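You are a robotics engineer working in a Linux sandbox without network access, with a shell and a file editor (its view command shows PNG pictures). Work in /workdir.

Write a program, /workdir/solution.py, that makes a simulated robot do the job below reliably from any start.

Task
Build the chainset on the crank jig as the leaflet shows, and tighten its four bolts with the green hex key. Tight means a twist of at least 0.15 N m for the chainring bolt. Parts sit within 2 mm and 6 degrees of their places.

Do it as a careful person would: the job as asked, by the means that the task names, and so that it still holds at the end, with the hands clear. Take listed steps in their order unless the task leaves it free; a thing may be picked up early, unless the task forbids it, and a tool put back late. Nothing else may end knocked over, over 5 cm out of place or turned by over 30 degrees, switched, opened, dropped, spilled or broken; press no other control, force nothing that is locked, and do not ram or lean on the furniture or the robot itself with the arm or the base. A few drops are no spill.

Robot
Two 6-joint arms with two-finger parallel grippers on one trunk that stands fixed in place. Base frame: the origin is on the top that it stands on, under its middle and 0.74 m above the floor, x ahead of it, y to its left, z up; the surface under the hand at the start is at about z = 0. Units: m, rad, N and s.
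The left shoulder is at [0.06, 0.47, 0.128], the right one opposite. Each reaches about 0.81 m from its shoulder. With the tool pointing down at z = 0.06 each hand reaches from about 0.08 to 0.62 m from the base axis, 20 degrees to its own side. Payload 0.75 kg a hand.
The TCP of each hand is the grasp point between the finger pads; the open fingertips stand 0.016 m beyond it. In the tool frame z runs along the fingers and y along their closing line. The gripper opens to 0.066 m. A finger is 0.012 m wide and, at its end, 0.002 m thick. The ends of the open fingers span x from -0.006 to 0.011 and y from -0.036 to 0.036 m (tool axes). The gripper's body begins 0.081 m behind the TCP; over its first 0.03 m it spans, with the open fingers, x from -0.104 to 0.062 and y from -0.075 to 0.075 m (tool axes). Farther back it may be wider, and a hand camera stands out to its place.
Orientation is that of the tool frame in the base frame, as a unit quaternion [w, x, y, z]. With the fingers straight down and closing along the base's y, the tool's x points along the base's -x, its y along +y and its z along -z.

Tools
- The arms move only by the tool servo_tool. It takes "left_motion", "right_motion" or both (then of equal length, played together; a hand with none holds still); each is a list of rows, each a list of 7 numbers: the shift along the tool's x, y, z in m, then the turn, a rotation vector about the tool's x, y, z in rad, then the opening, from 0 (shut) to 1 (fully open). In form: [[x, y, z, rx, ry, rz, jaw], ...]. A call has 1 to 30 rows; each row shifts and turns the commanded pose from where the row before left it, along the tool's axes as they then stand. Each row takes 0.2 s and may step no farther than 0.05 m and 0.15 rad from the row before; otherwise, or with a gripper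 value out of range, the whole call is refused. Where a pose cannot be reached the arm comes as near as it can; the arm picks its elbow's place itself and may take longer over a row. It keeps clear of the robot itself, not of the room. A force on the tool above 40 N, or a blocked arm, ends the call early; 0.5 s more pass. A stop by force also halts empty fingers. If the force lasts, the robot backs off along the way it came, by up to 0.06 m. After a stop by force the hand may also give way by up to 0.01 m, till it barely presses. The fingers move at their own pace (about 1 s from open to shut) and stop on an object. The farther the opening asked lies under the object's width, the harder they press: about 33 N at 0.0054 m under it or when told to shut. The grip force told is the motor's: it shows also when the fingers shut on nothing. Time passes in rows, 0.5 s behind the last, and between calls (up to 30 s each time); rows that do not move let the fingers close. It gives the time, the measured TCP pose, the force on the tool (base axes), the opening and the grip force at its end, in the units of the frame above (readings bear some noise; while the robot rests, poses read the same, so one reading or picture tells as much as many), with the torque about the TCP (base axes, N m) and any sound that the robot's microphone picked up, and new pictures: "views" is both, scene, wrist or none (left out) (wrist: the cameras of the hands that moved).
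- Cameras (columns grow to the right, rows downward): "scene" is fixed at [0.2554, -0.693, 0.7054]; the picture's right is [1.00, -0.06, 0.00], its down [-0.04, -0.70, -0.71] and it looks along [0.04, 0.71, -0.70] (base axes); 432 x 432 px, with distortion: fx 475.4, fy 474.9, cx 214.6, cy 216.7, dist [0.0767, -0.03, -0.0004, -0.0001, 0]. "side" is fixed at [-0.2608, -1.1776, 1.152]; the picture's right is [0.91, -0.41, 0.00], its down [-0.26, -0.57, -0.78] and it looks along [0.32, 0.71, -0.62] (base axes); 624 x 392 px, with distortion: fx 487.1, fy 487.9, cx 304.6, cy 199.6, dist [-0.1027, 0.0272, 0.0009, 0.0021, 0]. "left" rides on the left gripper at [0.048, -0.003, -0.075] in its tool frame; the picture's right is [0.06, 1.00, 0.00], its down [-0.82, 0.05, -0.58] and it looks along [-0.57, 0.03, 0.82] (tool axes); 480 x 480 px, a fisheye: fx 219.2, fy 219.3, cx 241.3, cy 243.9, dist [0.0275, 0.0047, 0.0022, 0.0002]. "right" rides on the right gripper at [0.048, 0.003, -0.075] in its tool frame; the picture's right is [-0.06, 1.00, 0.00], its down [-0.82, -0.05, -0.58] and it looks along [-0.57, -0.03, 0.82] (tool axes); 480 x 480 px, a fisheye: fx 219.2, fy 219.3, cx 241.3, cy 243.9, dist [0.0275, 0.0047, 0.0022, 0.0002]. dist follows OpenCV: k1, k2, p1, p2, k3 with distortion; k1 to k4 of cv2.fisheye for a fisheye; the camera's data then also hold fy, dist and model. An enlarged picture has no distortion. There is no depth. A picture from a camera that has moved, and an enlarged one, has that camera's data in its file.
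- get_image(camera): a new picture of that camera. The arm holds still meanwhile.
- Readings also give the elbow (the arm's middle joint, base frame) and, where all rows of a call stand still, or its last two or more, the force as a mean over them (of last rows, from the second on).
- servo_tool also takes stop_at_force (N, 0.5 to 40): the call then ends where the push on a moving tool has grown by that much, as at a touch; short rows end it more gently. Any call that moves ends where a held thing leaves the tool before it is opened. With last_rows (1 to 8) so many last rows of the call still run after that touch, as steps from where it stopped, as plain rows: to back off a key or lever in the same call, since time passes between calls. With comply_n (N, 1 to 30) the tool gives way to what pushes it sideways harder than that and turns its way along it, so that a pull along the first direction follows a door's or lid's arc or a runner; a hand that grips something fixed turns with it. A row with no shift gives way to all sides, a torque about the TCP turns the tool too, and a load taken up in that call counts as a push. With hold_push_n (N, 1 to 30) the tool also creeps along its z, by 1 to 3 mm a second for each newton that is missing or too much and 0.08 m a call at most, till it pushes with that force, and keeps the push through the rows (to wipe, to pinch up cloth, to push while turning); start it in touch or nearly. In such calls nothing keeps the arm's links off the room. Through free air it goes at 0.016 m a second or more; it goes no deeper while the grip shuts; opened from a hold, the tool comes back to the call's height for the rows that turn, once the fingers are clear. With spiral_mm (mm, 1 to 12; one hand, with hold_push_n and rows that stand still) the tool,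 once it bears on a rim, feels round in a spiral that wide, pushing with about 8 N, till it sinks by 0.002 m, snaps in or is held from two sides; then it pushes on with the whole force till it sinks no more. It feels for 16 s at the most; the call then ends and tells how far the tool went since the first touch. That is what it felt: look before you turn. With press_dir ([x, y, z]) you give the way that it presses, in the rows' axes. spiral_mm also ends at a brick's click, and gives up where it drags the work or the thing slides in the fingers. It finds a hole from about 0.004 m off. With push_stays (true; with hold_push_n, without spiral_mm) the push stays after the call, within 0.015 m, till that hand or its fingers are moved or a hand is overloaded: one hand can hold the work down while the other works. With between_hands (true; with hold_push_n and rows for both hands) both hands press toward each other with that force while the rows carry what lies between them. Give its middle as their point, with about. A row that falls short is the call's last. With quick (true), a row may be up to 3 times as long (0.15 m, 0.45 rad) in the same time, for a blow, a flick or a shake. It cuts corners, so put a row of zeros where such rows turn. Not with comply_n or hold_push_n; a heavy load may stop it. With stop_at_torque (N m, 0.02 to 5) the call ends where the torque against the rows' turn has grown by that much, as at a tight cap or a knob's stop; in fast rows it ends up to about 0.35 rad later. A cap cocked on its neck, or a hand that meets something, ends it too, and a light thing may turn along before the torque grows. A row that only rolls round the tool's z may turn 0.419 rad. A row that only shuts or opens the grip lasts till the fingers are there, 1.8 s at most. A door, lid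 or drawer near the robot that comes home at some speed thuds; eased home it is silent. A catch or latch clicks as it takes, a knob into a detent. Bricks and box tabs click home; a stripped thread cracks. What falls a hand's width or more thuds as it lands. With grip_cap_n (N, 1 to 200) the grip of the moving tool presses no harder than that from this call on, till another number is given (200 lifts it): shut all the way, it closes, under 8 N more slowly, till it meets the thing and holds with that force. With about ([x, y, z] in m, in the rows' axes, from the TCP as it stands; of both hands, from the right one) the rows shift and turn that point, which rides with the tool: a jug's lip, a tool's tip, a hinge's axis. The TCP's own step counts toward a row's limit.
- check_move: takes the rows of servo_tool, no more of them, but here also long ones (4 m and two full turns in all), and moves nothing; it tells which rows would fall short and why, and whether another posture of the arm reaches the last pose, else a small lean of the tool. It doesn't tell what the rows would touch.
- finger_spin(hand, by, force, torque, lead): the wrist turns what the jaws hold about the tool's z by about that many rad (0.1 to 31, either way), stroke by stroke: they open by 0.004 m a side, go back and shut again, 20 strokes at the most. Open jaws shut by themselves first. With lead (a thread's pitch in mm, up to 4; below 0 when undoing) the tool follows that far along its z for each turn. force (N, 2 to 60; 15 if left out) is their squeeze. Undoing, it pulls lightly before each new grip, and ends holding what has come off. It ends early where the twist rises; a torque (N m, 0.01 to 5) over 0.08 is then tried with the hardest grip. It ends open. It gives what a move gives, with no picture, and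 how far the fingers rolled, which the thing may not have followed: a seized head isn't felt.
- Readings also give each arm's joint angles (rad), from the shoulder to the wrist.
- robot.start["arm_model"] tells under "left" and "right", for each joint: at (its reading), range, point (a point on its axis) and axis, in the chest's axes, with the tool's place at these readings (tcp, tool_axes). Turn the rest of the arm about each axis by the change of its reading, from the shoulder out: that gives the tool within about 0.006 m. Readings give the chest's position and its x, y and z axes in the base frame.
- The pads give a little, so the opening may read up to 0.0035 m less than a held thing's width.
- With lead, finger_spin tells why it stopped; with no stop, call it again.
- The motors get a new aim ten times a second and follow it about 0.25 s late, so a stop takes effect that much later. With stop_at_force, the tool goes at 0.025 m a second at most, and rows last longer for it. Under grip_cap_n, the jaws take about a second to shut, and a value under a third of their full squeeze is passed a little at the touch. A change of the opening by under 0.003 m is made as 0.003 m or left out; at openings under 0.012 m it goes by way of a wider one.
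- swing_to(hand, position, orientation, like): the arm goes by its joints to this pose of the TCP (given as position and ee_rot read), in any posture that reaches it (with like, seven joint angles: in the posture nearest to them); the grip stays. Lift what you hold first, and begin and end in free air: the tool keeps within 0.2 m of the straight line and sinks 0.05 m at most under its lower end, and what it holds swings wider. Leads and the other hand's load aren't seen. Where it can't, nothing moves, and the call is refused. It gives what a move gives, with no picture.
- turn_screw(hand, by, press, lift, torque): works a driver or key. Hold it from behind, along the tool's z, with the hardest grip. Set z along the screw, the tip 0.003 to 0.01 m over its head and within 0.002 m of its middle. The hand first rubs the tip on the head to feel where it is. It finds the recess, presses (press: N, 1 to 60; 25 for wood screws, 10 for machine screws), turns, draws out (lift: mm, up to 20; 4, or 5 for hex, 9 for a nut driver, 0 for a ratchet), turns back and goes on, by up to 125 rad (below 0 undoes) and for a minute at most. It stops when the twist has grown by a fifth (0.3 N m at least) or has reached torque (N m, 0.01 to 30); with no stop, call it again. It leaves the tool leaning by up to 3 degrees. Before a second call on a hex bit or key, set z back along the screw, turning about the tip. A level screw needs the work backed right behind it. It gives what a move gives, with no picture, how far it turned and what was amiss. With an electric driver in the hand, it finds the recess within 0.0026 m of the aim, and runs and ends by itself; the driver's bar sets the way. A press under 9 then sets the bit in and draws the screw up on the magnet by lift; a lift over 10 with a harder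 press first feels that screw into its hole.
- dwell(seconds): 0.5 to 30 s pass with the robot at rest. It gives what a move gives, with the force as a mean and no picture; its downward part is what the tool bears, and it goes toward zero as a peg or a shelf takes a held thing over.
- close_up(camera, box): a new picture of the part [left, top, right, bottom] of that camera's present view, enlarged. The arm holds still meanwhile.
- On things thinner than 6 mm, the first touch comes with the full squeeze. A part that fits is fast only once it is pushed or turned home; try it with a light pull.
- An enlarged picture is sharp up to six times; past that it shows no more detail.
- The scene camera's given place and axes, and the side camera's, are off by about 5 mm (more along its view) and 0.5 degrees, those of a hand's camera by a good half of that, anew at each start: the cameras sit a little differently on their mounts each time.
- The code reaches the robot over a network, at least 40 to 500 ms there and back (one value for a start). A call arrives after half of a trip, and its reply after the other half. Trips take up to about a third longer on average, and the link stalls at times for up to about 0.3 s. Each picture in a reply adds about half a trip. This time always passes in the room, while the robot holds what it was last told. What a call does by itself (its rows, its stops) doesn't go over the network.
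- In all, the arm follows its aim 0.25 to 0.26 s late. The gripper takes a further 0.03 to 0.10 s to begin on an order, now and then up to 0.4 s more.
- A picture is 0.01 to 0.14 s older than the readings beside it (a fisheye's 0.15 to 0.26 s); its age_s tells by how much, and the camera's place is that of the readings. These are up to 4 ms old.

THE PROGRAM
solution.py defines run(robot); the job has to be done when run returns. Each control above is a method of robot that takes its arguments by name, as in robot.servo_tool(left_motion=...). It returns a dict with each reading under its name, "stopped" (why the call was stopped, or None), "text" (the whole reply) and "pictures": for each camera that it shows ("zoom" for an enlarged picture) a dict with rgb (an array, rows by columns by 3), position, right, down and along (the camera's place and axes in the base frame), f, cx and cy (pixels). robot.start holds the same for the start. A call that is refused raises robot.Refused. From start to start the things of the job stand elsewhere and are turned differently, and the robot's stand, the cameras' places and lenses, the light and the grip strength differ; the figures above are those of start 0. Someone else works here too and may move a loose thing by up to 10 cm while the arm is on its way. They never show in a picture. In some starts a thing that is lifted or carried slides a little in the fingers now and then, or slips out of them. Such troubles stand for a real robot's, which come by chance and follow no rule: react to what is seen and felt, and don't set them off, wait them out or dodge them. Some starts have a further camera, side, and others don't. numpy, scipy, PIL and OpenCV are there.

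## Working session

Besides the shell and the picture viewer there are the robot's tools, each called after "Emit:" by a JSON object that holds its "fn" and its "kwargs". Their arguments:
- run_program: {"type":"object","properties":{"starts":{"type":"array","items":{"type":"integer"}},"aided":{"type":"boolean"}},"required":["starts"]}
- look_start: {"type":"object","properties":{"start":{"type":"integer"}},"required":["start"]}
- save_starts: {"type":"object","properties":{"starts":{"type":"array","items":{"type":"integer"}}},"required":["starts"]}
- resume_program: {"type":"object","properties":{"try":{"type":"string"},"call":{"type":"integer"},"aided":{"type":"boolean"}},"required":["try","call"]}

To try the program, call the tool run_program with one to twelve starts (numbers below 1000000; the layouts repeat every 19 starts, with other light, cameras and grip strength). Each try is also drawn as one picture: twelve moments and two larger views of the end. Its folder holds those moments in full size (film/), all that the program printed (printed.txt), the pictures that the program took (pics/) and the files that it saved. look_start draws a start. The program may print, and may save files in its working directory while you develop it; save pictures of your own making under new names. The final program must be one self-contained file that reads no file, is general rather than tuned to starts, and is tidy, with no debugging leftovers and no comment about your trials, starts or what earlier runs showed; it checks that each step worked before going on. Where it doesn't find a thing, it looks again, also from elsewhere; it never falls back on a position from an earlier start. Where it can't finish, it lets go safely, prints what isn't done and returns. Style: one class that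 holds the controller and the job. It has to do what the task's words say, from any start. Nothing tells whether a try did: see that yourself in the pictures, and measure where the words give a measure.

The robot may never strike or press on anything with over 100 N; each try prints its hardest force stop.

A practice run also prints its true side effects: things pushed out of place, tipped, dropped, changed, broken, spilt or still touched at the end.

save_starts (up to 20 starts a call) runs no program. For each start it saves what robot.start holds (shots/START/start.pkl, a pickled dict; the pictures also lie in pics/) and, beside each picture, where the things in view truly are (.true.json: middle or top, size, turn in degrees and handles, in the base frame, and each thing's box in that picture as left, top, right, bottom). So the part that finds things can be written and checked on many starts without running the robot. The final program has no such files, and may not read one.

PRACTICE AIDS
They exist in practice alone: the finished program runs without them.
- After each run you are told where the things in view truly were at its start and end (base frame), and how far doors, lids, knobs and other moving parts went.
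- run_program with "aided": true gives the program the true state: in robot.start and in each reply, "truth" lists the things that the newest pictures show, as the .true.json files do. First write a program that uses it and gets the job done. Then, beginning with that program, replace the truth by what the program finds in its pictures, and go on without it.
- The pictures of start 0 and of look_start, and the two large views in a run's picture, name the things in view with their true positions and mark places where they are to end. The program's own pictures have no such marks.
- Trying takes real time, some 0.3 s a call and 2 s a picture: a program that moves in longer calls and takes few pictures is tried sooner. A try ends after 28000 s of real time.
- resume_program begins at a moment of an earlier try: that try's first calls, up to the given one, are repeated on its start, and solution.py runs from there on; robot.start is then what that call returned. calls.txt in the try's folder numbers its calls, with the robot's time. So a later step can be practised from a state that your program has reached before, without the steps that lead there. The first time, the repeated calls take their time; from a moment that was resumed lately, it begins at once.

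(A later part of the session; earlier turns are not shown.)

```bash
    def in_sight(self, arm, view, points):
        """Which points of the bench a picture shows."""
        back = inv(self.camera(arm))
        shown = in_picture(view, apply(back, points)) & (points[..., 2] < 80) & (points[..., 1] < LEAFLET_FOOT)
        shown[shown] = self.sees(arm, self.tool(arm), points[shown], 35)
        shown[shown] = ~hidden_by(shifted(self.screens() + self.fixtures(), back), apply(back, points[shown]), 1.5)
        return shown

    def suspects(self, arm, view, name, spot, heights):
        """Points round a spot at which a wide picture, and close-ups of its specks, seem to show such a part."""
        trials = []
        if kind_of(name) in ROUND:
            grid, eye = draped(heights, level_grid(spot, 260, 1.5)), self.camera(arm)
            for row, col in specks(view, apply(inv(eye), grid), grid[..., 2], self.in_sight(arm, view, grid))[:6]:
                ray = eye[:3, 3] - grid[row, col]
                point = grid[row, col] + 5 * ray / ray[2]
                trials.append(self.identify(arm, self.photo(arm, point, 24), name, point, 10))
        else:
            trials.append(self.identify(arm, view, name, spot, 150))
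        return [apply(pose, MIDDLES[kind_of(name)]) for pose, score in sorted(trials, key=lambda trial: -trial[1])
                if score > SURE]

    def search(self, names, centre, spread):
        """Looks from one place after another, the likeliest first, till it has found these parts of one kind."""
        missing, heights = list(names), terrain(self.bench())[0]
        cells = draped(self.ground()[0], level_grid((0, 0, 0), 520, 8))
        unseen = (1 + (norm(cells - centre) / spread) ** 2 / 4) ** -2
        unseen *= (cells[..., 2] < 74) & (cells[..., 1] > -300) & (cells[..., 1] < LEAFLET_FOOT)
        for roll in (0, 1, -1) * 4:
            likely = cv2.GaussianBlur(unseen, (0, 0), 8, borderType=cv2.BORDER_CONSTANT)
            spot = cells[np.unravel_index(likely.argmax(), likely.shape)]
            arm = self.hover(spot, 280, roll)
            view = self.photo(arm, spot, 220)
            self.take_bearings(arm, view)
            unseen *= np.where(self.in_sight(arm, view, cells), 0.15, 1 - 0.5 * (norm(cells - spot) < 90))
            for point in self.suspects(arm, view, missing[0], spot, heights):
                small = kind_of(missing[0]) in ROUND
                arm = self.hover(point, 190 if small else 240, roll)
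                view = self.photo(arm, point, 40 if small else 130)
                self.take_bearings(arm, view)
                pose, score = self.identify(arm, view, missing[0], point, 12 if small else 50)
                if score > SURE + 0.06:
                    self.places[missing.pop(0)] = pose
                if not missing:
                    return
        raise RuntimeError(f'{" and ".join(missing)} cannot be found')

    def lose(self, name, pose):
        """Notes that a part is no longer where it was thought to be."""
        self.places.pop(name, None)
        self.seated.discard(name)
        self.lost[name] = apply(pose, MIDDLES[kind_of(name)])

    def look_at(self, arm, name, pose):
        view = self.photo(arm, outline(name, pose), 28)
        self.take_bearings(arm, view, [name])
        return view

    def check_place(self, arm, name, spread):
        """Looks at a part where it should lie, and notes where it does."""
        guess, kind = self.places[name], kind_of(name)
        view = self.look_at(arm, name, guess)
        if kind == 'bolt' and name not in self.seated:
            pose, score = self.identify(arm, view, name, apply(guess, MIDDLES[kind]), 2.5 * spread[0])
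        else:
            pose, score = self.measure(arm, view, name, guess, spread)
        if score < SURE:
            self.lose(name, guess)
            raise RuntimeError(f'{name} is no longer where it was')
        self.places[name] = pose

    def check_seat(self, arm, name, seat):
        """Looks whether a part sits in its seat; if not, it counts as lost, or as lying where it is seen."""
        fit, self.places[name] = FITS[kind_of(name)], seat
        pose, score = self.measure(arm, self.look_at(arm, name, seat), name, seat, (0.6, 0.6, 2, 0.02, 0.02, 0.015))
        miss = np.abs(apply(inv(seat) @ pose, fit.bores) - fit.bores)
        if score < SURE:
            del self.places[name]
        elif norm(miss[:, :2]).max() < 0.8 + fit.high / 2 and miss[:, 2].max() < fit.high:
            self.seated.add(name)
        else:
            self.places[name] = pose
        return name in self.seated

    def measure_grip(self, arm, view):
        """Tells from the hand's own camera how the held part lies in the fingers."""
        back, trials = inv(self.eye(arm)), []
        screens = shifted([finger_shade(arm.opening + 2.5)], back) + shifted(self.bench(), inv(self.camera(arm)))
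        for swing, widen in [(0, 1)] + [(swing, 10) for swing in (0, 0.35, -0.35, 0.7, -0.7, 1.1, -1.1)]:
            if swing and max(trial[0] for trial in trials) > SURE + 0.03:
                break
            guess = back @ PADS @ frame(turn=EY * swing) @ inv(PADS) @ arm.grip
            found = match(view, [piece(arm.held, guess)], screens, back @ PADS, widen * GRIP_DOUBT)
            trials.append((found.score - 0.02 * (widen > 1), inv(back) @ found.motion @ guess))
        score, grip = max(trials, key=lambda trial: trial[0])
        if score < SURE - 0.05:
            raise RuntimeError(f'{arm.held} is not to be seen in the fingers')
        ray = unit(self.eye(arm)[:3, 3] - PADS[:3, 3])
        arm.grip, arm.doubt = grip, block_diag(4 * np.outer(ray, ray), 2 * GRIP_DOUBT[3:, 3:])

    def watch_load(self, arm):
        """Corrects the grip by where the other hand's camera sees the load's lower end, though not by how far off."""
        watcher, tool = self.other(arm), self.tool(arm)
        view = self.photo(watcher, apply(tool @ arm.grip, [(0, 0, -12), (0, 0, 14)]), 24)
        self.take_bearings(watcher, view)
        back = inv(self.camera(watcher))
        pivot = back @ tool @ PADS
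        prior, ray = arm.doubt + np.diag([0.2, 0.2, 0.2, 0.003, 0.003, 0.003]) ** 2, 0.03 * inv(pivot)[:3, 3]
        loose = prior + block_diag(np.outer(ray, ray) + 0.06 * np.eye(3), 1e-5 * np.eye(3))
        found = match(view, [piece(arm.held, back @ tool @ arm.grip)], shifted(self.screens(arm.held), back), pivot, loose)
        if found.score > SURE - 0.05:
            share = prior @ np.linalg.inv(loose)
            arm.grip = PADS @ nudge(share @ found.step) @ inv(PADS) @ arm.grip
            arm.doubt = prior - share @ prior + 4 * share @ found.cov @ share.T

    def check_load(self, arm, below, bent=False):
        """Looks at the held part and the pose below that it is to have; gives the pose that it has."""
        if arm.opening < 4:
            raise RuntimeError(f'{arm.held} has left the fingers')
        trim = arm.trim
        if arm.held == 'key' and arm.grip[2, 2] < -0.7:
            view = self.photo(arm, below[:3, 3], 60)
        else:
            view = self.photo(arm, np.vstack([outline(arm.held, pose) for pose in (self.tool(arm) @ arm.grip, below)]), 16)
            self.measure_grip(arm, view)
        self.take_bearings(arm, view, bent=bent)
        if self.other(arm).watching:
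            self.watch_load(arm)
        pose = self.tool(arm) @ arm.grip
        if bent:
            arm.trim = trim
        return pose

''')
sub(C,'''def shifted(pieces''','''def outline(name, pose):
    return apply(pose, SHAPES[kind_of(name)].samples[::4, :3])


def shifted(pieces''')
sub(C,"as (score, row, column), the","as (row, column), the")
cut(C,"    tops = np.argwhere((scores == cv2.dilate(scores, np.ones((15, 15))))",None,'''    tops = np.argwhere((scores == cv2.dilate(scores, np.ones((15, 15)))) & (scores > 0.14))
    return sorted(tops, key=lambda top: -scores[top[0], top[1]])


''')
sub(D,'''def headroom(''','''def draped(heights, grid):
    return np.dstack([grid[..., :2], height_at(heights, grid)])


def headroom(''')

cut(G,"    def ground(","    def ease(",'''    def ground(self, without=()):
        return terrain(self.bench(without) + self.fixtures())

''')
sub(G,'''            parts = int(max(norm(step[:3]) / 48, norm(step[3:]) / 0.145)) + 1
''','''            parts = int(max(norm(step[:3]) / 48, norm(step[3:]) / (0.145 if norm(step[:5]) > 1e-8 else 0.4))) + 1
''')
sub(G,"np.repeat([0.001, 1], 3)).tolist()","np.repeat([0.001, 1], 3)).round(8).tolist()")
sub(G,"        rows, jaw = [], float(arm.jaw / FULL_OPENING)\n","        rows, jaw, arm.watching = [], float(arm.jaw / FULL_OPENING), False\n")
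cut(G,"    def travel(","    def settle(",'''    def sink(self, arm, goal, within=0.8, tries=4):
        """Takes the tool to a goal's height by the shoulder alone."""
        extra = 0.0
        for _ in range(tries):
            short = (self.tool(arm) - goal)[2, 3]
            if abs(short) > within:
                rate = (self.tool(arm, arm.joints + 1e-3 * SHOULDER_ONLY) - self.tool(arm))[2, 3] / 1e-3
                turns = np.linspace(0, (short + extra) / rate, int(abs(short) / 3) + 3)[1:]
                self.steer(arm, [arm.joints - SHOULDER_ONLY * turn for turn in turns], free=False)
                extra = 0.5 * np.clip((self.tool(arm) - goal)[2, 3], -3, 3)

    def twist(self, arm, by, point=(0, 0, 0)):
        """Turns the motors' aim about the tool's z through a point of the tool."""
        turns = np.linspace(0, by, int(abs(by) / 0.39) + 3)[1:]
        self.play(arm, [backward(arm.side, arm.command @ about(point, turn)) for turn in turns])

    def travel(self, arm, goal):
        """Takes the tool and its load to a pose in free air, over all that stands between and round the mast."""
        start, end = self.tool(arm), self.within_reach(arm, goal)
        step = six_of(inv(start) @ goal)
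        count = int(max(norm(step[:3]) / 24, norm(step[3:]) / 0.09, np.abs(end - arm.joints).max() / 0.09)) + 1
        shares = np.linspace(0, 1, 3 * count + 1)
        shares = 0.5 * shares + 0.5 * np.sin(shares * np.pi / 2) ** 2
        direct = [self.tool(arm, arm.joints + (end - arm.joints) * share) for share in shares]
        points = np.vstack([HAND_POINTS, finger_points(max(arm.opening, arm.jaw)),
                            outline(arm.held, arm.grip) if arm.held else np.zeros((0, 3))])
        heights, routes = self.ground()[10], []
        for bulge in (0, 50, 110, 180):
            poses = [at(y=bulge * np.sin(np.pi * share) ** 0.7) @ pose for share, pose in zip(shares.clip(0, 0.999999), direct)]
            cruise = max(pose[2, 3] + 16 - headroom(heights, apply(pose, points)) for pose in poses)
            routes.append((cruise + 0.3 * bulge, [at(z=max(0, cruise - pose[2, 3])) @ pose for pose in poses[::3]]))
        poses = min(routes, key=lambda route: route[0])[1]
        path = self.line(arm, start, poses[0], 15) + [self.within_reach(arm, pose) for pose in poses[1:]]
        self.steer(arm, path + self.line(arm, poses[-1], self.tool(arm, end), 15))

    def upright(self, arm, point, roll, lean=0.0, carried=(0, 0, 0)):
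        """The tool pointing down, rolled against the arm's plane, with one of its points at a place."""
        pose = hand_pose((0, 0, 0), bearing(point - self.foot(arm)[:3, 3]) - roll, lean)
        return frame(point - apply(pose, carried)) @ pose

    def hover(self, point, height, roll=0.0):
        """Brings a free hand's camera to a height, as nearly over a point as it can; gives that arm."""
        heights, options = self.ground()[10], []
        points = np.vstack([HAND_POINTS, finger_points(FULL_OPENING)])
        for arm, back, forth, swing in itertools.product(self.arms.values(), range(-120, 400, 30), (0, 60, -60, 140, -140),
                                                         (0, 0.7, -0.7, 1.6, -1.6)):
            outward = (point - self.foot(arm)[:3, 3]) * (1, 1, 0)
            place = np.r_[point[:2], height] - back * unit(outward) + forth * EY
            cost = np.hypot(back, forth) + 30 * abs(swing) + 0.1 * norm(self.tool(arm)[:3, 3] - place)
            options += [] if arm.held else [(cost, arm, place, swing)]
        for _, arm, place, swing in sorted(options, key=lambda option: option[0]):
            pose = self.upright(arm, place, roll + swing, 0.1, arm.mount[:3, 3])
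            if self.ease(arm, pose) > 0.08 and all(headroom(heights, apply(at(y=-y) @ pose, points)) > 18 for y in (0, 25)):
                self.park(self.other(arm))
                arm.jaw = FULL_OPENING
                self.travel(arm, pose)
                return arm
        raise RuntimeError('no hand finds a place to look from')

    def stand_by(self, arm, point):
        """Brings the hand's camera to where it sees a point from the side, clear of the hand that works there."""
        ground, worker, options = self.ground(), self.other(arm), []
        home, hand = bearing(self.foot(arm)[:3, 3] - point), shifted([finger_shade(worker.opening, 3)], self.tool(worker))
        for side, swing, lean, (out, up) in itertools.product(np.arange(-1.2, 1.3, 0.3), (0.3, -0.3, 0.7, -0.7),
                                                              (0.65, 0.9, 1.05), ((165, 125), (140, 135))):
            place = point + np.r_[polar(out, home + side), up]
            pose = hand_pose((0, 0, 0), home + side + swing, lean)
            pose = frame(place - (pose @ arm.mount)[:3, 3]) @ pose
            cost = self.strain(arm, pose, 0) + 0.3 * abs(side) + up / 30
            if cost < np.inf and self.sees(arm, pose, [point], 50).all():
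                across = abs(unit(place - point) @ self.tool(worker)[:3, 1]) * (worker.held != 'key')
                hidden = hidden_by(shifted(hand, frame(-place)), point - place + np.outer((0, 6, 12), EZ)).sum()
                options.append((cost + 2 * across + hidden + crowding(ground, pose, finger_points(FULL_OPENING)), pose))
        for cost, pose in sorted(options, key=lambda option: option[0]):
            if cost < np.inf and hands_apart(pose, self.tool(worker)) > 50:
                arm.jaw = 30
                if apart(pose, self.tool(arm), 150) > 12:
                    self.travel(arm, pose)
                arm.watching = True
                return

    def park(self, arm):
        goal = nudge(self.errors[:6]) @ self.base @ PARKED[arm.side]
        if apart(self.tool(arm), goal, 150) > 40:
            self.travel(arm, goal)

''')
sub(A,'''def nudge(six):''','''def about(point, yaw):
    """A turn about the z axis through a point."""
    return at(*point, yaw) @ frame(np.negative(point))


def nudge(six):''')
open(G,'a').write('\n')

open(H,'w').write('''    # ------------------------------------------------------------ planning

    def strain(self, arm, tool, rise):
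        """A cost for how hard a pose, and one above it, is to reach."""
        joints = self.joints_for(arm, tool) if tool[2, 2] < 0.3 else None
        ease = leeway(arm.side, joints)
        if ease > 0.07 and rise:
            ease = min(ease, self.ease(arm, at(z=rise) @ tool) + 0.05)
        return 6 * max(0, 0.4 - ease) + 0.05 * abs(joints[5]) if ease > 0.07 else np.inf

    def picks(self, name, ground):
        """The ways in which either arm can take a part from where it lies, the best first."""
        kind, pose, found = kind_of(name), self.places[name], []
        for (number, (tool, width, cost)), gap in itertools.product(enumerate(pinches(kind, pose)), (5, 2.5)):
            cost += (5 - gap) / 4 + crowding(ground, tool, finger_points(width + 2 * gap))
            found += [Record(cost=cost + self.strain(arm, tool, 30), arm=arm, name=name, number=number, tool=tool,
                             grip=grip_of(kind, pose, tool), width=width, gap=gap, from_top=False)
                      for arm in self.arms.values() if cost < np.inf]
        return sorted((pick for pick in found if pick.cost < np.inf), key=lambda pick: pick.cost)

    def placing(self, arm, grip, width, seats, drops, ground, least=np.inf):
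        """The best of the seats for a part that is held so, and how far above it the fingers have to let go."""
        best = Record(cost=least, seat=None, drop=0)
        for seat, extra in seats:
            tool = seat @ inv(grip)
            cost = extra + self.strain(arm, tool, 25) if extra < best.cost else np.inf
            if cost < best.cost:
                squeeze, drop = min((crowding(ground, at(z=drop) @ tool, finger_points(width + 4)) + 0.1 * drop, drop)
                                    for drop in drops)
                if cost + squeeze < best.cost:
                    best = Record(cost=cost + squeeze, seat=seat, drop=drop)
        return best

    def plan(self, name, seats, least=np.inf):
        """The best pick for taking a part from where it lies to one of the seats, or None."""
        ground, best = self.ground([name]), None
        for pick in self.picks(name, ground)[:300]:
            place = self.placing(pick.arm, pick.grip, pick.width, seats, FITS[kind_of(name)].drops, ground, least - pick.cost)
            if place.seat is not None:
                best, least = pick, pick.cost + place.cost
        return best

    def stopovers(self, name, seats, ground):
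        """Free places, each with a cost, from which a part can be taken straight to one of its seats."""
        kind = kind_of(name)
        if kind in LARGE:
            return [(STANDS[kind] @ at(yaw=k * np.pi / 2), 0) for k in range(4 if kind in RIMS else 1)]
        rest, onward, found = RESTS[kind][0][0], [], []
        for (tool, width, cost), arm in itertools.product(pinches(kind, rest)[:36], self.arms.values()):
            cost += self.placing(arm, grip_of(kind, rest, tool), width, seats, FITS[kind].drops, ground).cost
            onward.append((cost, arm, tool, finger_points(width + 10)))
        onward = sorted(onward, key=lambda way: way[0])[:4]
        for x, y, yaw in itertools.product(range(-140, 141, 40), (5, 30, 55), range(0, 360, 20)):
            spot = at(x, y, BOARD_TOP, yaw * DEG)
            if height_at(ground[10], apply(spot, 1.5 * outline(name, rest))).max() <= BOARD_TOP:
                found.append((spot @ rest, min(cost + self.strain(arm, spot @ tool, 30) + crowding(ground, spot @ tool, fingers)
                                               for cost, arm, tool, fingers in onward)))
        return sorted(found, key=lambda seat: seat[1])

    # ------------------------------------------------------------ taking and placing

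    def pinch(self, pick):
        """Brings the open fingers round a part from close by, looking at it on the way, and shuts them."""
        arm, name, goal, kind = pick.arm, pick.name, pick.tool, kind_of(pick.name)
        for back, spread in ((16, (3, 3, 0.5, 0.01, 0.01, 0.06)), (9, (0.7, 0.7, 0.3, 0.01, 0.01, 0.02))):
            self.check_place(arm, name, np.maximum(spread, (kind == 'key') * np.repeat([1.5, 0.02], 3)))
            tools = pinches(kind, self.places[name], pick.from_top)
            goal = tools[pick.number % len(tools)][0]
            if apart(goal, pick.tool, 30) > 8:
                raise RuntimeError(f'{name} has moved')
            arm.jaw = pick.width + 2 * pick.gap
            self.slide(arm, frame(back * way_out(goal)) @ goal)
        if way_out(goal) is EZ:
            self.settle(arm, goal, PADS[:3, 3], (0.9, 3, 0.025, 0.03), above=9, tries=4)
            self.sink(arm, goal)
        else:
            self.slide(arm, goal, 5)
            self.settle(arm, goal, PADS[:3, 3], (1.2, 1, 0.02, 0.03), tries=4)
        slip = (inv(self.tool(arm) @ PADS) @ goal @ PADS)[:3, 3] * (1, 0, 1)
        self.set_jaw(arm, 0)
        if not pick.width - 4 < arm.opening < pick.width + 2:
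            raise RuntimeError(f'the fingers missed {name}')
        arm.held, arm.grip = name, frame(slip) @ grip_of(kind, self.places.pop(name), goal)
        self.seated.discard(name)

    def take(self, pick):
        """Fetches a part, lifts it and looks at how it is held."""
        if pick is None:
            raise RuntimeError('no hand can take the part where it lies')
        arm = pick.arm
        self.park(self.other(arm))
        arm.jaw = max(pick.width + 2 * pick.gap, 30)
        self.travel(arm, frame(42 * way_out(pick.tool)) @ pick.tool)
        self.pinch(pick)
        self.slide(arm, at(z=50 if pick.name == 'key' else 25) @ self.tool(arm), 6)
        self.check_load(arm, self.tool(arm) @ arm.grip)

    def approach(self, arm, seats, drops, above):
        """Carries the held part to a height over the seat that its grip suits best; gives that placing."""
        for _ in range(4):
            grip = arm.grip
            place = self.placing(arm, grip, arm.opening + 1, seats, drops, self.ground())
            if place.seat is None:
                break
            goal = at(z=above) @ place.seat @ inv(grip)
            if apart(goal, self.tool(arm), 150) > 60:
                self.park(self.other(arm))
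                self.travel(arm, goal)
            else:
                self.slide(arm, goal)
            self.check_load(arm, at(z=above - 14) @ place.seat)
            if apart(grip, arm.grip, 30) < 4:
                return place
            seats = [(place.seat, -1), *seats]
        raise RuntimeError(f'{arm.held} lies badly in the fingers')

    def thread(self, arm, mouth, depth, sway):
        """Aims the load at the pose where it enters, bears down and wiggles; true once it has gone `depth` in."""
        fit, goal = FITS[kind_of(arm.held)], mouth @ inv(arm.grip)
        middle = np.mean(fit.bores, 0)
        self.settle(arm, goal, apply(arm.grip, middle), fit.aim, above=3.5, tries=5)
        self.sink(arm, at(z=-4.5) @ goal, 1.5, 2)
        for radius in (0, 1.0, 2.2):
            if radius or sway > 0.1:
                poses = [at(*polar(radius * np.sin(np.pi * t), 6 * np.pi * t), -4.5)
                         @ about(apply(mouth, middle), sway * np.sin(2 * np.pi * t)) @ goal for t in np.linspace(0, 1, 29)]
                self.steer(arm, [self.within_reach(arm, pose) for pose in poses], free=False)
            miss = apply(inv(mouth) @ self.check_load(arm, mouth, bent=True), fit.bores) - fit.bores
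            if norm(miss[:, :2]).max() > 3.5:
                break
            if miss[:, 2].max() < -depth and norm(miss[:, :2]).max() < 1.8:
                return True
        self.slide(arm, at(z=12) @ self.tool(arm), 5, free=False)
        return False

    def fit_on(self, arm, seats):
        """Threads the held part on to what it sits on, and lets it go there; false if it will not go."""
        name, fit = arm.held, FITS[kind_of(arm.held)]
        for _ in range(5):
            place = self.approach(arm, seats, fit.drops, fit.entry + 14)
            seats, mouth = [(place.seat, -1), *seats], at(z=fit.entry) @ place.seat
            self.slide(arm, at(z=5) @ mouth @ inv(arm.grip), 5)
            if name in BOLTS and not self.other(arm).watching:
                self.stand_by(self.other(arm), mouth[:3, 3])
            self.check_load(arm, mouth)
            if self.thread(arm, mouth, min(1.8, fit.entry / 2), 0.012):
                self.slide(arm, at(z=place.drop - 0.5) @ place.seat @ inv(arm.grip), 3, free=False)
                self.let_go(arm)
                if not self.check_seat(arm, name, place.seat):
                    self.lose(name, place.seat)
                return True
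        return False

    def lay_down(self, arm, seats):
        """Sets the held part down on the board: at one of the seats or, failing that, just as it hangs."""
        name, ground, drops = arm.held, self.ground(), (0, 1, 2.5)
        loose = self.placing(arm, arm.grip, arm.opening + 1, seats, drops, ground).seat is None
        if loose:
            points = np.vstack([outline(name, arm.grip), finger_points(arm.opening + 8)])
            tools = [self.upright(arm, np.array([x, y, 0]), roll, carried=apply(arm.grip, MIDDLES[kind_of(name)]))
                     for x, y, roll in itertools.product(range(-240, 241, 40), (30, 60), (0, 1.5, -1.5))]
            tools = [at(z=1.5 - headroom(ground[10], apply(tool, points))) @ tool for tool in tools]
            goal = min(tools, key=lambda tool: self.strain(arm, tool, 20) + tool[2, 3] / 3)
            self.park(self.other(arm))
            self.travel(arm, at(z=14) @ goal)
        else:
            place = self.approach(arm, seats, drops, 14)
            goal = at(z=place.drop + 0.3) @ place.seat @ inv(arm.grip)
        self.slide(arm, at(z=4) @ goal, 5)
        self.sink(arm, goal, tries=2)
        self.let_go(arm)
        if loose:
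            self.lose(name, self.places[name])

    def let_go(self, arm):
        """Opens the fingers as far as there is room, and takes them away."""
        tool, ground = self.tool(arm), self.ground()
        gap = next((gap for gap in (16, 10) if crowding(ground, tool, finger_points(arm.opening + gap)) < 1.5), 6.5)
        self.places[arm.held], arm.held = tool @ arm.grip, None
        self.set_jaw(arm, arm.opening + gap)
        self.slide(arm, frame(24 * way_out(tool)) @ tool, 6)
        self.set_jaw(arm, 46)

    def advance(self, name, seats):
        """Takes a part one step nearer to its seat, from wherever it is; true once it is seen to sit there."""
        holder, fit = next((arm for arm in self.arms.values() if arm.held == name), None), FITS[kind_of(name)]
        if holder:
            suits = self.placing(holder, holder.grip, holder.opening + 1, seats, fit.drops, self.ground()).seat is not None
            if not (suits and self.fit_on(holder, seats)):
                self.lay_down(holder, self.stopovers(name, seats, self.ground()))
        elif name not in self.places:
            seat = seats[0][0]
            if norm(self.lost[name] - apply(seat, MIDDLES[kind_of(name)])) < fit.entry + 25:
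                self.check_seat(self.hover(self.lost[name], 230), name, seat)
            if name not in self.places:
                self.search([name], self.lost[name], 50)
        elif name not in self.seated:
            self.take(self.plan(name, seats, 4 if name in BOLTS else np.inf)
                      or self.plan(name, self.stopovers(name, seats, self.ground([name]))))
        return name in self.seated

    def recover(self):
        """After a mishap: notes what the hands have lost, and takes them clear of the work."""
        for arm in sorted(self.arms.values(), key=lambda arm: bool(arm.held)):
            self.play(arm, [], 2)
            self.places.pop(arm.held, None)
            if arm.held and arm.opening < 4:
                self.lose(arm.held, self.tool(arm) @ arm.grip)
                arm.held = None
            if not arm.held and arm.jaw < 12:
                self.set_jaw(arm, max(arm.opening + 7, 13))
            if apart(self.tool(arm), self.base @ PARKED[arm.side], 150) > 60:
                self.slide(arm, frame(24 * (EZ if arm.held else way_out(self.tool(arm)))) @ self.tool(arm), 6, free=False)

    def persist(self, step, *args):
        """Repeats a step till it tells that its work is done, recovering from mishaps in between."""
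        mishaps, cleared = [], 0
        for _ in range(30):
            try:
                if len(mishaps) > cleared:
                    self.recover()
                    cleared = len(mishaps)
                if step(*args):
                    return
            except RuntimeError as mishap:
                mishaps.append(str(mishap))
                if len(mishaps) > 9 or mishaps[-4:] == [str(mishap)] * 4:
                    raise
        raise RuntimeError('it took too many tries')

''')

open(I,'w').write('''    # ------------------------------------------------------------ bolts and key

    def built(self, without):
        """The terrain as it will be with the rings on the crank."""
        places = {**self.places, **{name: seats_of(kind_of(name), post)[0][0] for name, post in ORDER}}
        return terrain([piece(name, pose) for name, pose in places.items() if name != without] + self.fixtures())

    def clear_away(self, name):
        """Takes a bolt one step away from where the rings would shut it in; true once it lies clear."""
        holder, ground = next((arm for arm in self.arms.values() if arm.held == name), None), self.built(name)
        if holder:
            self.lay_down(holder, self.stopovers(name, seats_of('bolt', BOLTS[name]), ground))
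        elif name not in self.places:
            self.search([name], self.lost[name], 50)
        else:
            now, then = ([pick.cost for pick in self.picks(name, g)] + [np.inf] for g in (self.ground([name]), ground))
            if then[0] <= max(now[0], 1.5):
                return True
            self.take(self.plan(name, self.stopovers(name, seats_of('bolt', BOLTS[name]), ground)))
        return False

    def check_height(self, arm, name):
        """Looks at a bolt in its post; gives how far it has yet to go down."""
        seat = self.places[name]
        self.check_place(arm, name, (0.1, 0.1, 2, 0.01, 0.01, 0.01))
        self.places[name] = at(z=(self.places[name] - seat)[2, 3]) @ seat
        return (self.places[name] - JIG_HUB)[2, 3] - BOLT_HOME

    def start_bolt(self, name):
        """Sets a bolt in its post and runs it nearly down with the fingers; true once that is done."""
        if not self.advance(name, seats_of('bolt', BOLTS[name])):
            return False
        arm = self.arms['left']
        self.park(self.other(arm))
        arm.jaw = 24

        def over_head(rise):
            return self.upright(arm, apply(self.places[name], (0, 0, BOLT_SHANK + 2 + TIP_Z + rise)), -2.75)

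        self.travel(arm, over_head(22))
        self.check_height(arm, name)
        self.slide(arm, over_head(2), 6)
        for _ in range(14):
            turn = min((self.check_height(arm, name) - 0.6) * 2 * np.pi / PITCH, 5.5)
            if turn < 1.2:
                break
            self.settle(arm, over_head(0), (0, 0, TIP_Z), (0.9, 1.3, 0.025, 0.15), tries=3)
            self.set_jaw(arm, 10)
            self.sink(arm, over_head(-1.2), 0.3, 1)
            self.twist(arm, turn)
            self.set_jaw(arm, 22)
            self.twist(arm, -turn)
        self.slide(arm, over_head(22), 6)
        return turn < 1.2

    def hand_over(self, giver):
        """Passes the key, upright, between the right hand at its handle's end and the left hand above it."""
        taker, (left, right) = self.other(giver), self.arms.values()
        options, home = [], bearing((self.foot(right) - self.foot(left))[:3, 3])
        for number, (tool, width, cost) in enumerate(pinches('key', np.eye(4), taker is left)):
            tools = {taker.side: tool, giver.side: inv(giver.grip)}
            if tools['left'][:3, 0] @ tools['right'][:3, 3] > 5:
                for x, y, turn in itertools.product(range(-180, 61, 40), (0, 50), (0, 0.3, -0.3, 0.6, -0.6)):
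                    key = at(x, y, 100, home + turn - bearing(-tools['right'][:3, 2]))
                    strain = self.strain(left, key @ tools['left'], 45) + sum(
                        self.strain(right, key @ tools['right'] @ at(z=-back), 0) for back in (0, 90))
                    options.append(Record(cost=cost + strain + abs(turn) / 2, arm=taker, name='key', number=number,
                                          key=key, tool=tool, width=width, gap=8, from_top=taker is left))
        pick = min(options, key=lambda option: option.cost)
        self.park(taker)
        self.travel(giver, pick.key @ inv(giver.grip))
        self.check_load(giver, pick.key)
        self.places['key'] = self.tool(giver) @ giver.grip
        pick.tool, taker.jaw = self.places['key'] @ pick.tool, 40
        aside = {'left': at(-80, 0, 45), 'right': frame(90 * way_out(self.tool(right) if giver is right else pick.tool))}
        self.travel(taker, aside[taker.side] @ pick.tool)
        self.slide(taker, frame(40 * way_out(pick.tool)) @ pick.tool, 15)
        self.pinch(pick)
        giver.held, parting = None, self.tool(giver)
        self.set_jaw(giver, 36)
        self.slide(giver, frame(40 * way_out(parting)) @ parting, 8)
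        self.slide(giver, aside[giver.side] @ parting, 15)
        self.park(giver)
        self.measure_grip(taker, self.photo(taker, outline('key', self.tool(taker) @ taker.grip), 20))

    def fetch_key(self):
        """Brings the key one step nearer to the left hand, which alone reaches all four bolts from above."""
        right = self.arms['right']
        if right.held:
            self.hand_over(right)
        elif 'key' in self.places:
            self.take(self.plan('key', seats_of('key')))
        else:
            self.advance('key', seats_of('key'))

    def tighten(self, name):
        """Sets the key in a bolt and gives it one stroke; true once the bolt is tight and down."""
        left, right = self.arms.values()
        if not left.held:
            return self.fetch_key()
        head = apply(self.places[name], (0, 0, BOLT_SHANK + BOLT_HEAD))

        def over_head(rise, roll=-2.3):
            return self.upright(left, head + rise * EZ, roll, carried=left.grip[:3, 3])

        self.travel(left, over_head(25, 0.6))
        self.stand_by(right, head)
        left.doubt = np.diag([1.5, 1, 2.5, 0.03, 0.05, 0.01]) ** 2
        for rise, roll in ((25, 0.6), (22, -0.9), (18, -2.3), (5, -2.3)):
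            self.slide(left, over_head(rise, roll), 30 if rise > 10 else 6)
            self.check_load(left, frame(head))
        if norm(left.grip[:2, 3]) > 7:
            return self.hand_over(left)
        if not self.thread(left, over_head(0) @ left.grip, 2, 0.6):
            return False
        self.sink(left, over_head(-7), 0.5, 1)
        while left.torque < TIGHT and left.joints[5] < 2.7:
            self.twist(left, 0.3 if left.torque < 0.15 else 0.1, left.grip[:3, 3])
        tight = left.torque >= TIGHT
        self.twist(left, -0.02 - 0.25 * left.torque, left.grip[:3, 3])
        self.slide(left, at(z=22) @ self.tool(left), 4, free=False)
        return self.check_height(right, name) < 1.5 and tight

    def put_key_back(self):
        left = self.arms['left']
        return self.hand_over(left) if left.held else self.advance('key', seats_of('key'))

''')

open(J,'w').write('''    # ------------------------------------------------------------ the job

    def swing_aside(self):
        for side, arm in self.arms.items():
            turn = np.roll(Rotation.from_matrix(PARKED[side][:3, :3]).as_quat(), 1)
            self.note(self.robot.swing_to(hand=side, position=(PARKED[side][:3, 3] / 1000).tolist(), orientation=turn.tolist()))
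            arm.command = PARKED[side]

    def get_ready(self):
        """Finds the board, and learns how each arm's readings err."""
        pictures = self.robot.start['pictures']
        if not self.find_board(pictures):
            self.swing_aside()
            pictures = {name: self.robot.get_image(camera=name)['pictures'][name] for name in pictures}
            if not self.find_board(pictures):
                raise RuntimeError('the board is not to be seen')
        for side, arm in self.arms.items():
            self.take_bearings(arm, view_of(pictures[side]))
        self.swing_aside()
        for side, spots in (('left', ((-200, 0), (-60, 40), (-60, -70))), ('right', ((120, 0), (200, 40), (250, -60)))):
            arm = self.arms[side]
            self.park(self.other(arm))
            arm.jaw, studied = 40, 0
            for spot, roll, lean in zip(spots, (1.4, 0, -1.4), (0.1, 0.4, 0.2)):
                outward = np.r_[unit(spot - self.foot(arm)[:2, 3]), 0]
                poses = [self.upright(arm, np.r_[spot, 150] - back * outward, roll, lean) for back in (0, 40, -40, 80, 120, 160, 200)]
                self.travel(arm, max(poses, key=lambda pose: min(self.ease(arm, pose), 0.1)))
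                self.take_bearings(arm, self.photo(arm, self.camera(arm)[:3, 3] * (1, 1, 0), 150))
                studied += studied < 2 and self.study_fingers(arm)

    def find_bolts(self):
        self.search([name for name in BOLTS if name not in self.places], RACK, 220)
        return True

    def check_work(self):
        """Looks from above whether the chainset still sits down on its jig."""
        self.seated.discard('crank')
        return self.check_seat(self.hover(apply(JIG_HUB, MIDDLES['crank']), 230), 'crank', JIG_HUB)

    def steps(self):
        """The job in its order: what a step does, its method, and the method's arguments."""
        return [('finding the bolts', self.find_bolts),
                *[(f'laying {name} clear of the jig', self.clear_away, name) for name in BOLTS],
                *[(f'fitting {name}', self.advance, name, seats_of(kind_of(name), post)) for name, post in ORDER],
                *[(f'starting {name}', self.start_bolt, name) for name in BOLTS],
                *[(f'tightening {name}', self.tighten, name) for name in BOLTS],
                ('putting the key back', self.put_key_back),
                ('checking the chainset', self.check_work)]

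    def stand_clear(self):
        """Sets down whatever is still held, and takes both hands away."""
        for arm in sorted(self.arms.values(), key=lambda arm: bool(arm.held)):
            if arm.held:
                self.lay_down(arm, [])
            self.park(arm)
        return True

    def build(self):
        to_do = self.steps()
        try:
            self.get_ready()
            try:
                while to_do:
                    self.persist(*to_do[0][1:])
                    to_do.pop(0)
            finally:
                self.persist(self.stand_clear)
            print('The chainset is built and its four bolts are tight.')
        except (RuntimeError, self.robot.Refused) as trouble:
            print(f'Gave up, as {trouble}. Not done:', ', '.join(step[0] for step in to_do) or 'parking the hands')


''')
open('/workdir/src/z_run.py','w').write('''def run(robot):
    ChainsetBuilder(robot).build()
''')
EOF
grep -n "yaw_of\|LYING" src/*.py; ./build.sh && wc solution.py
```

```text
 1834 11954 98098 solution.py
```

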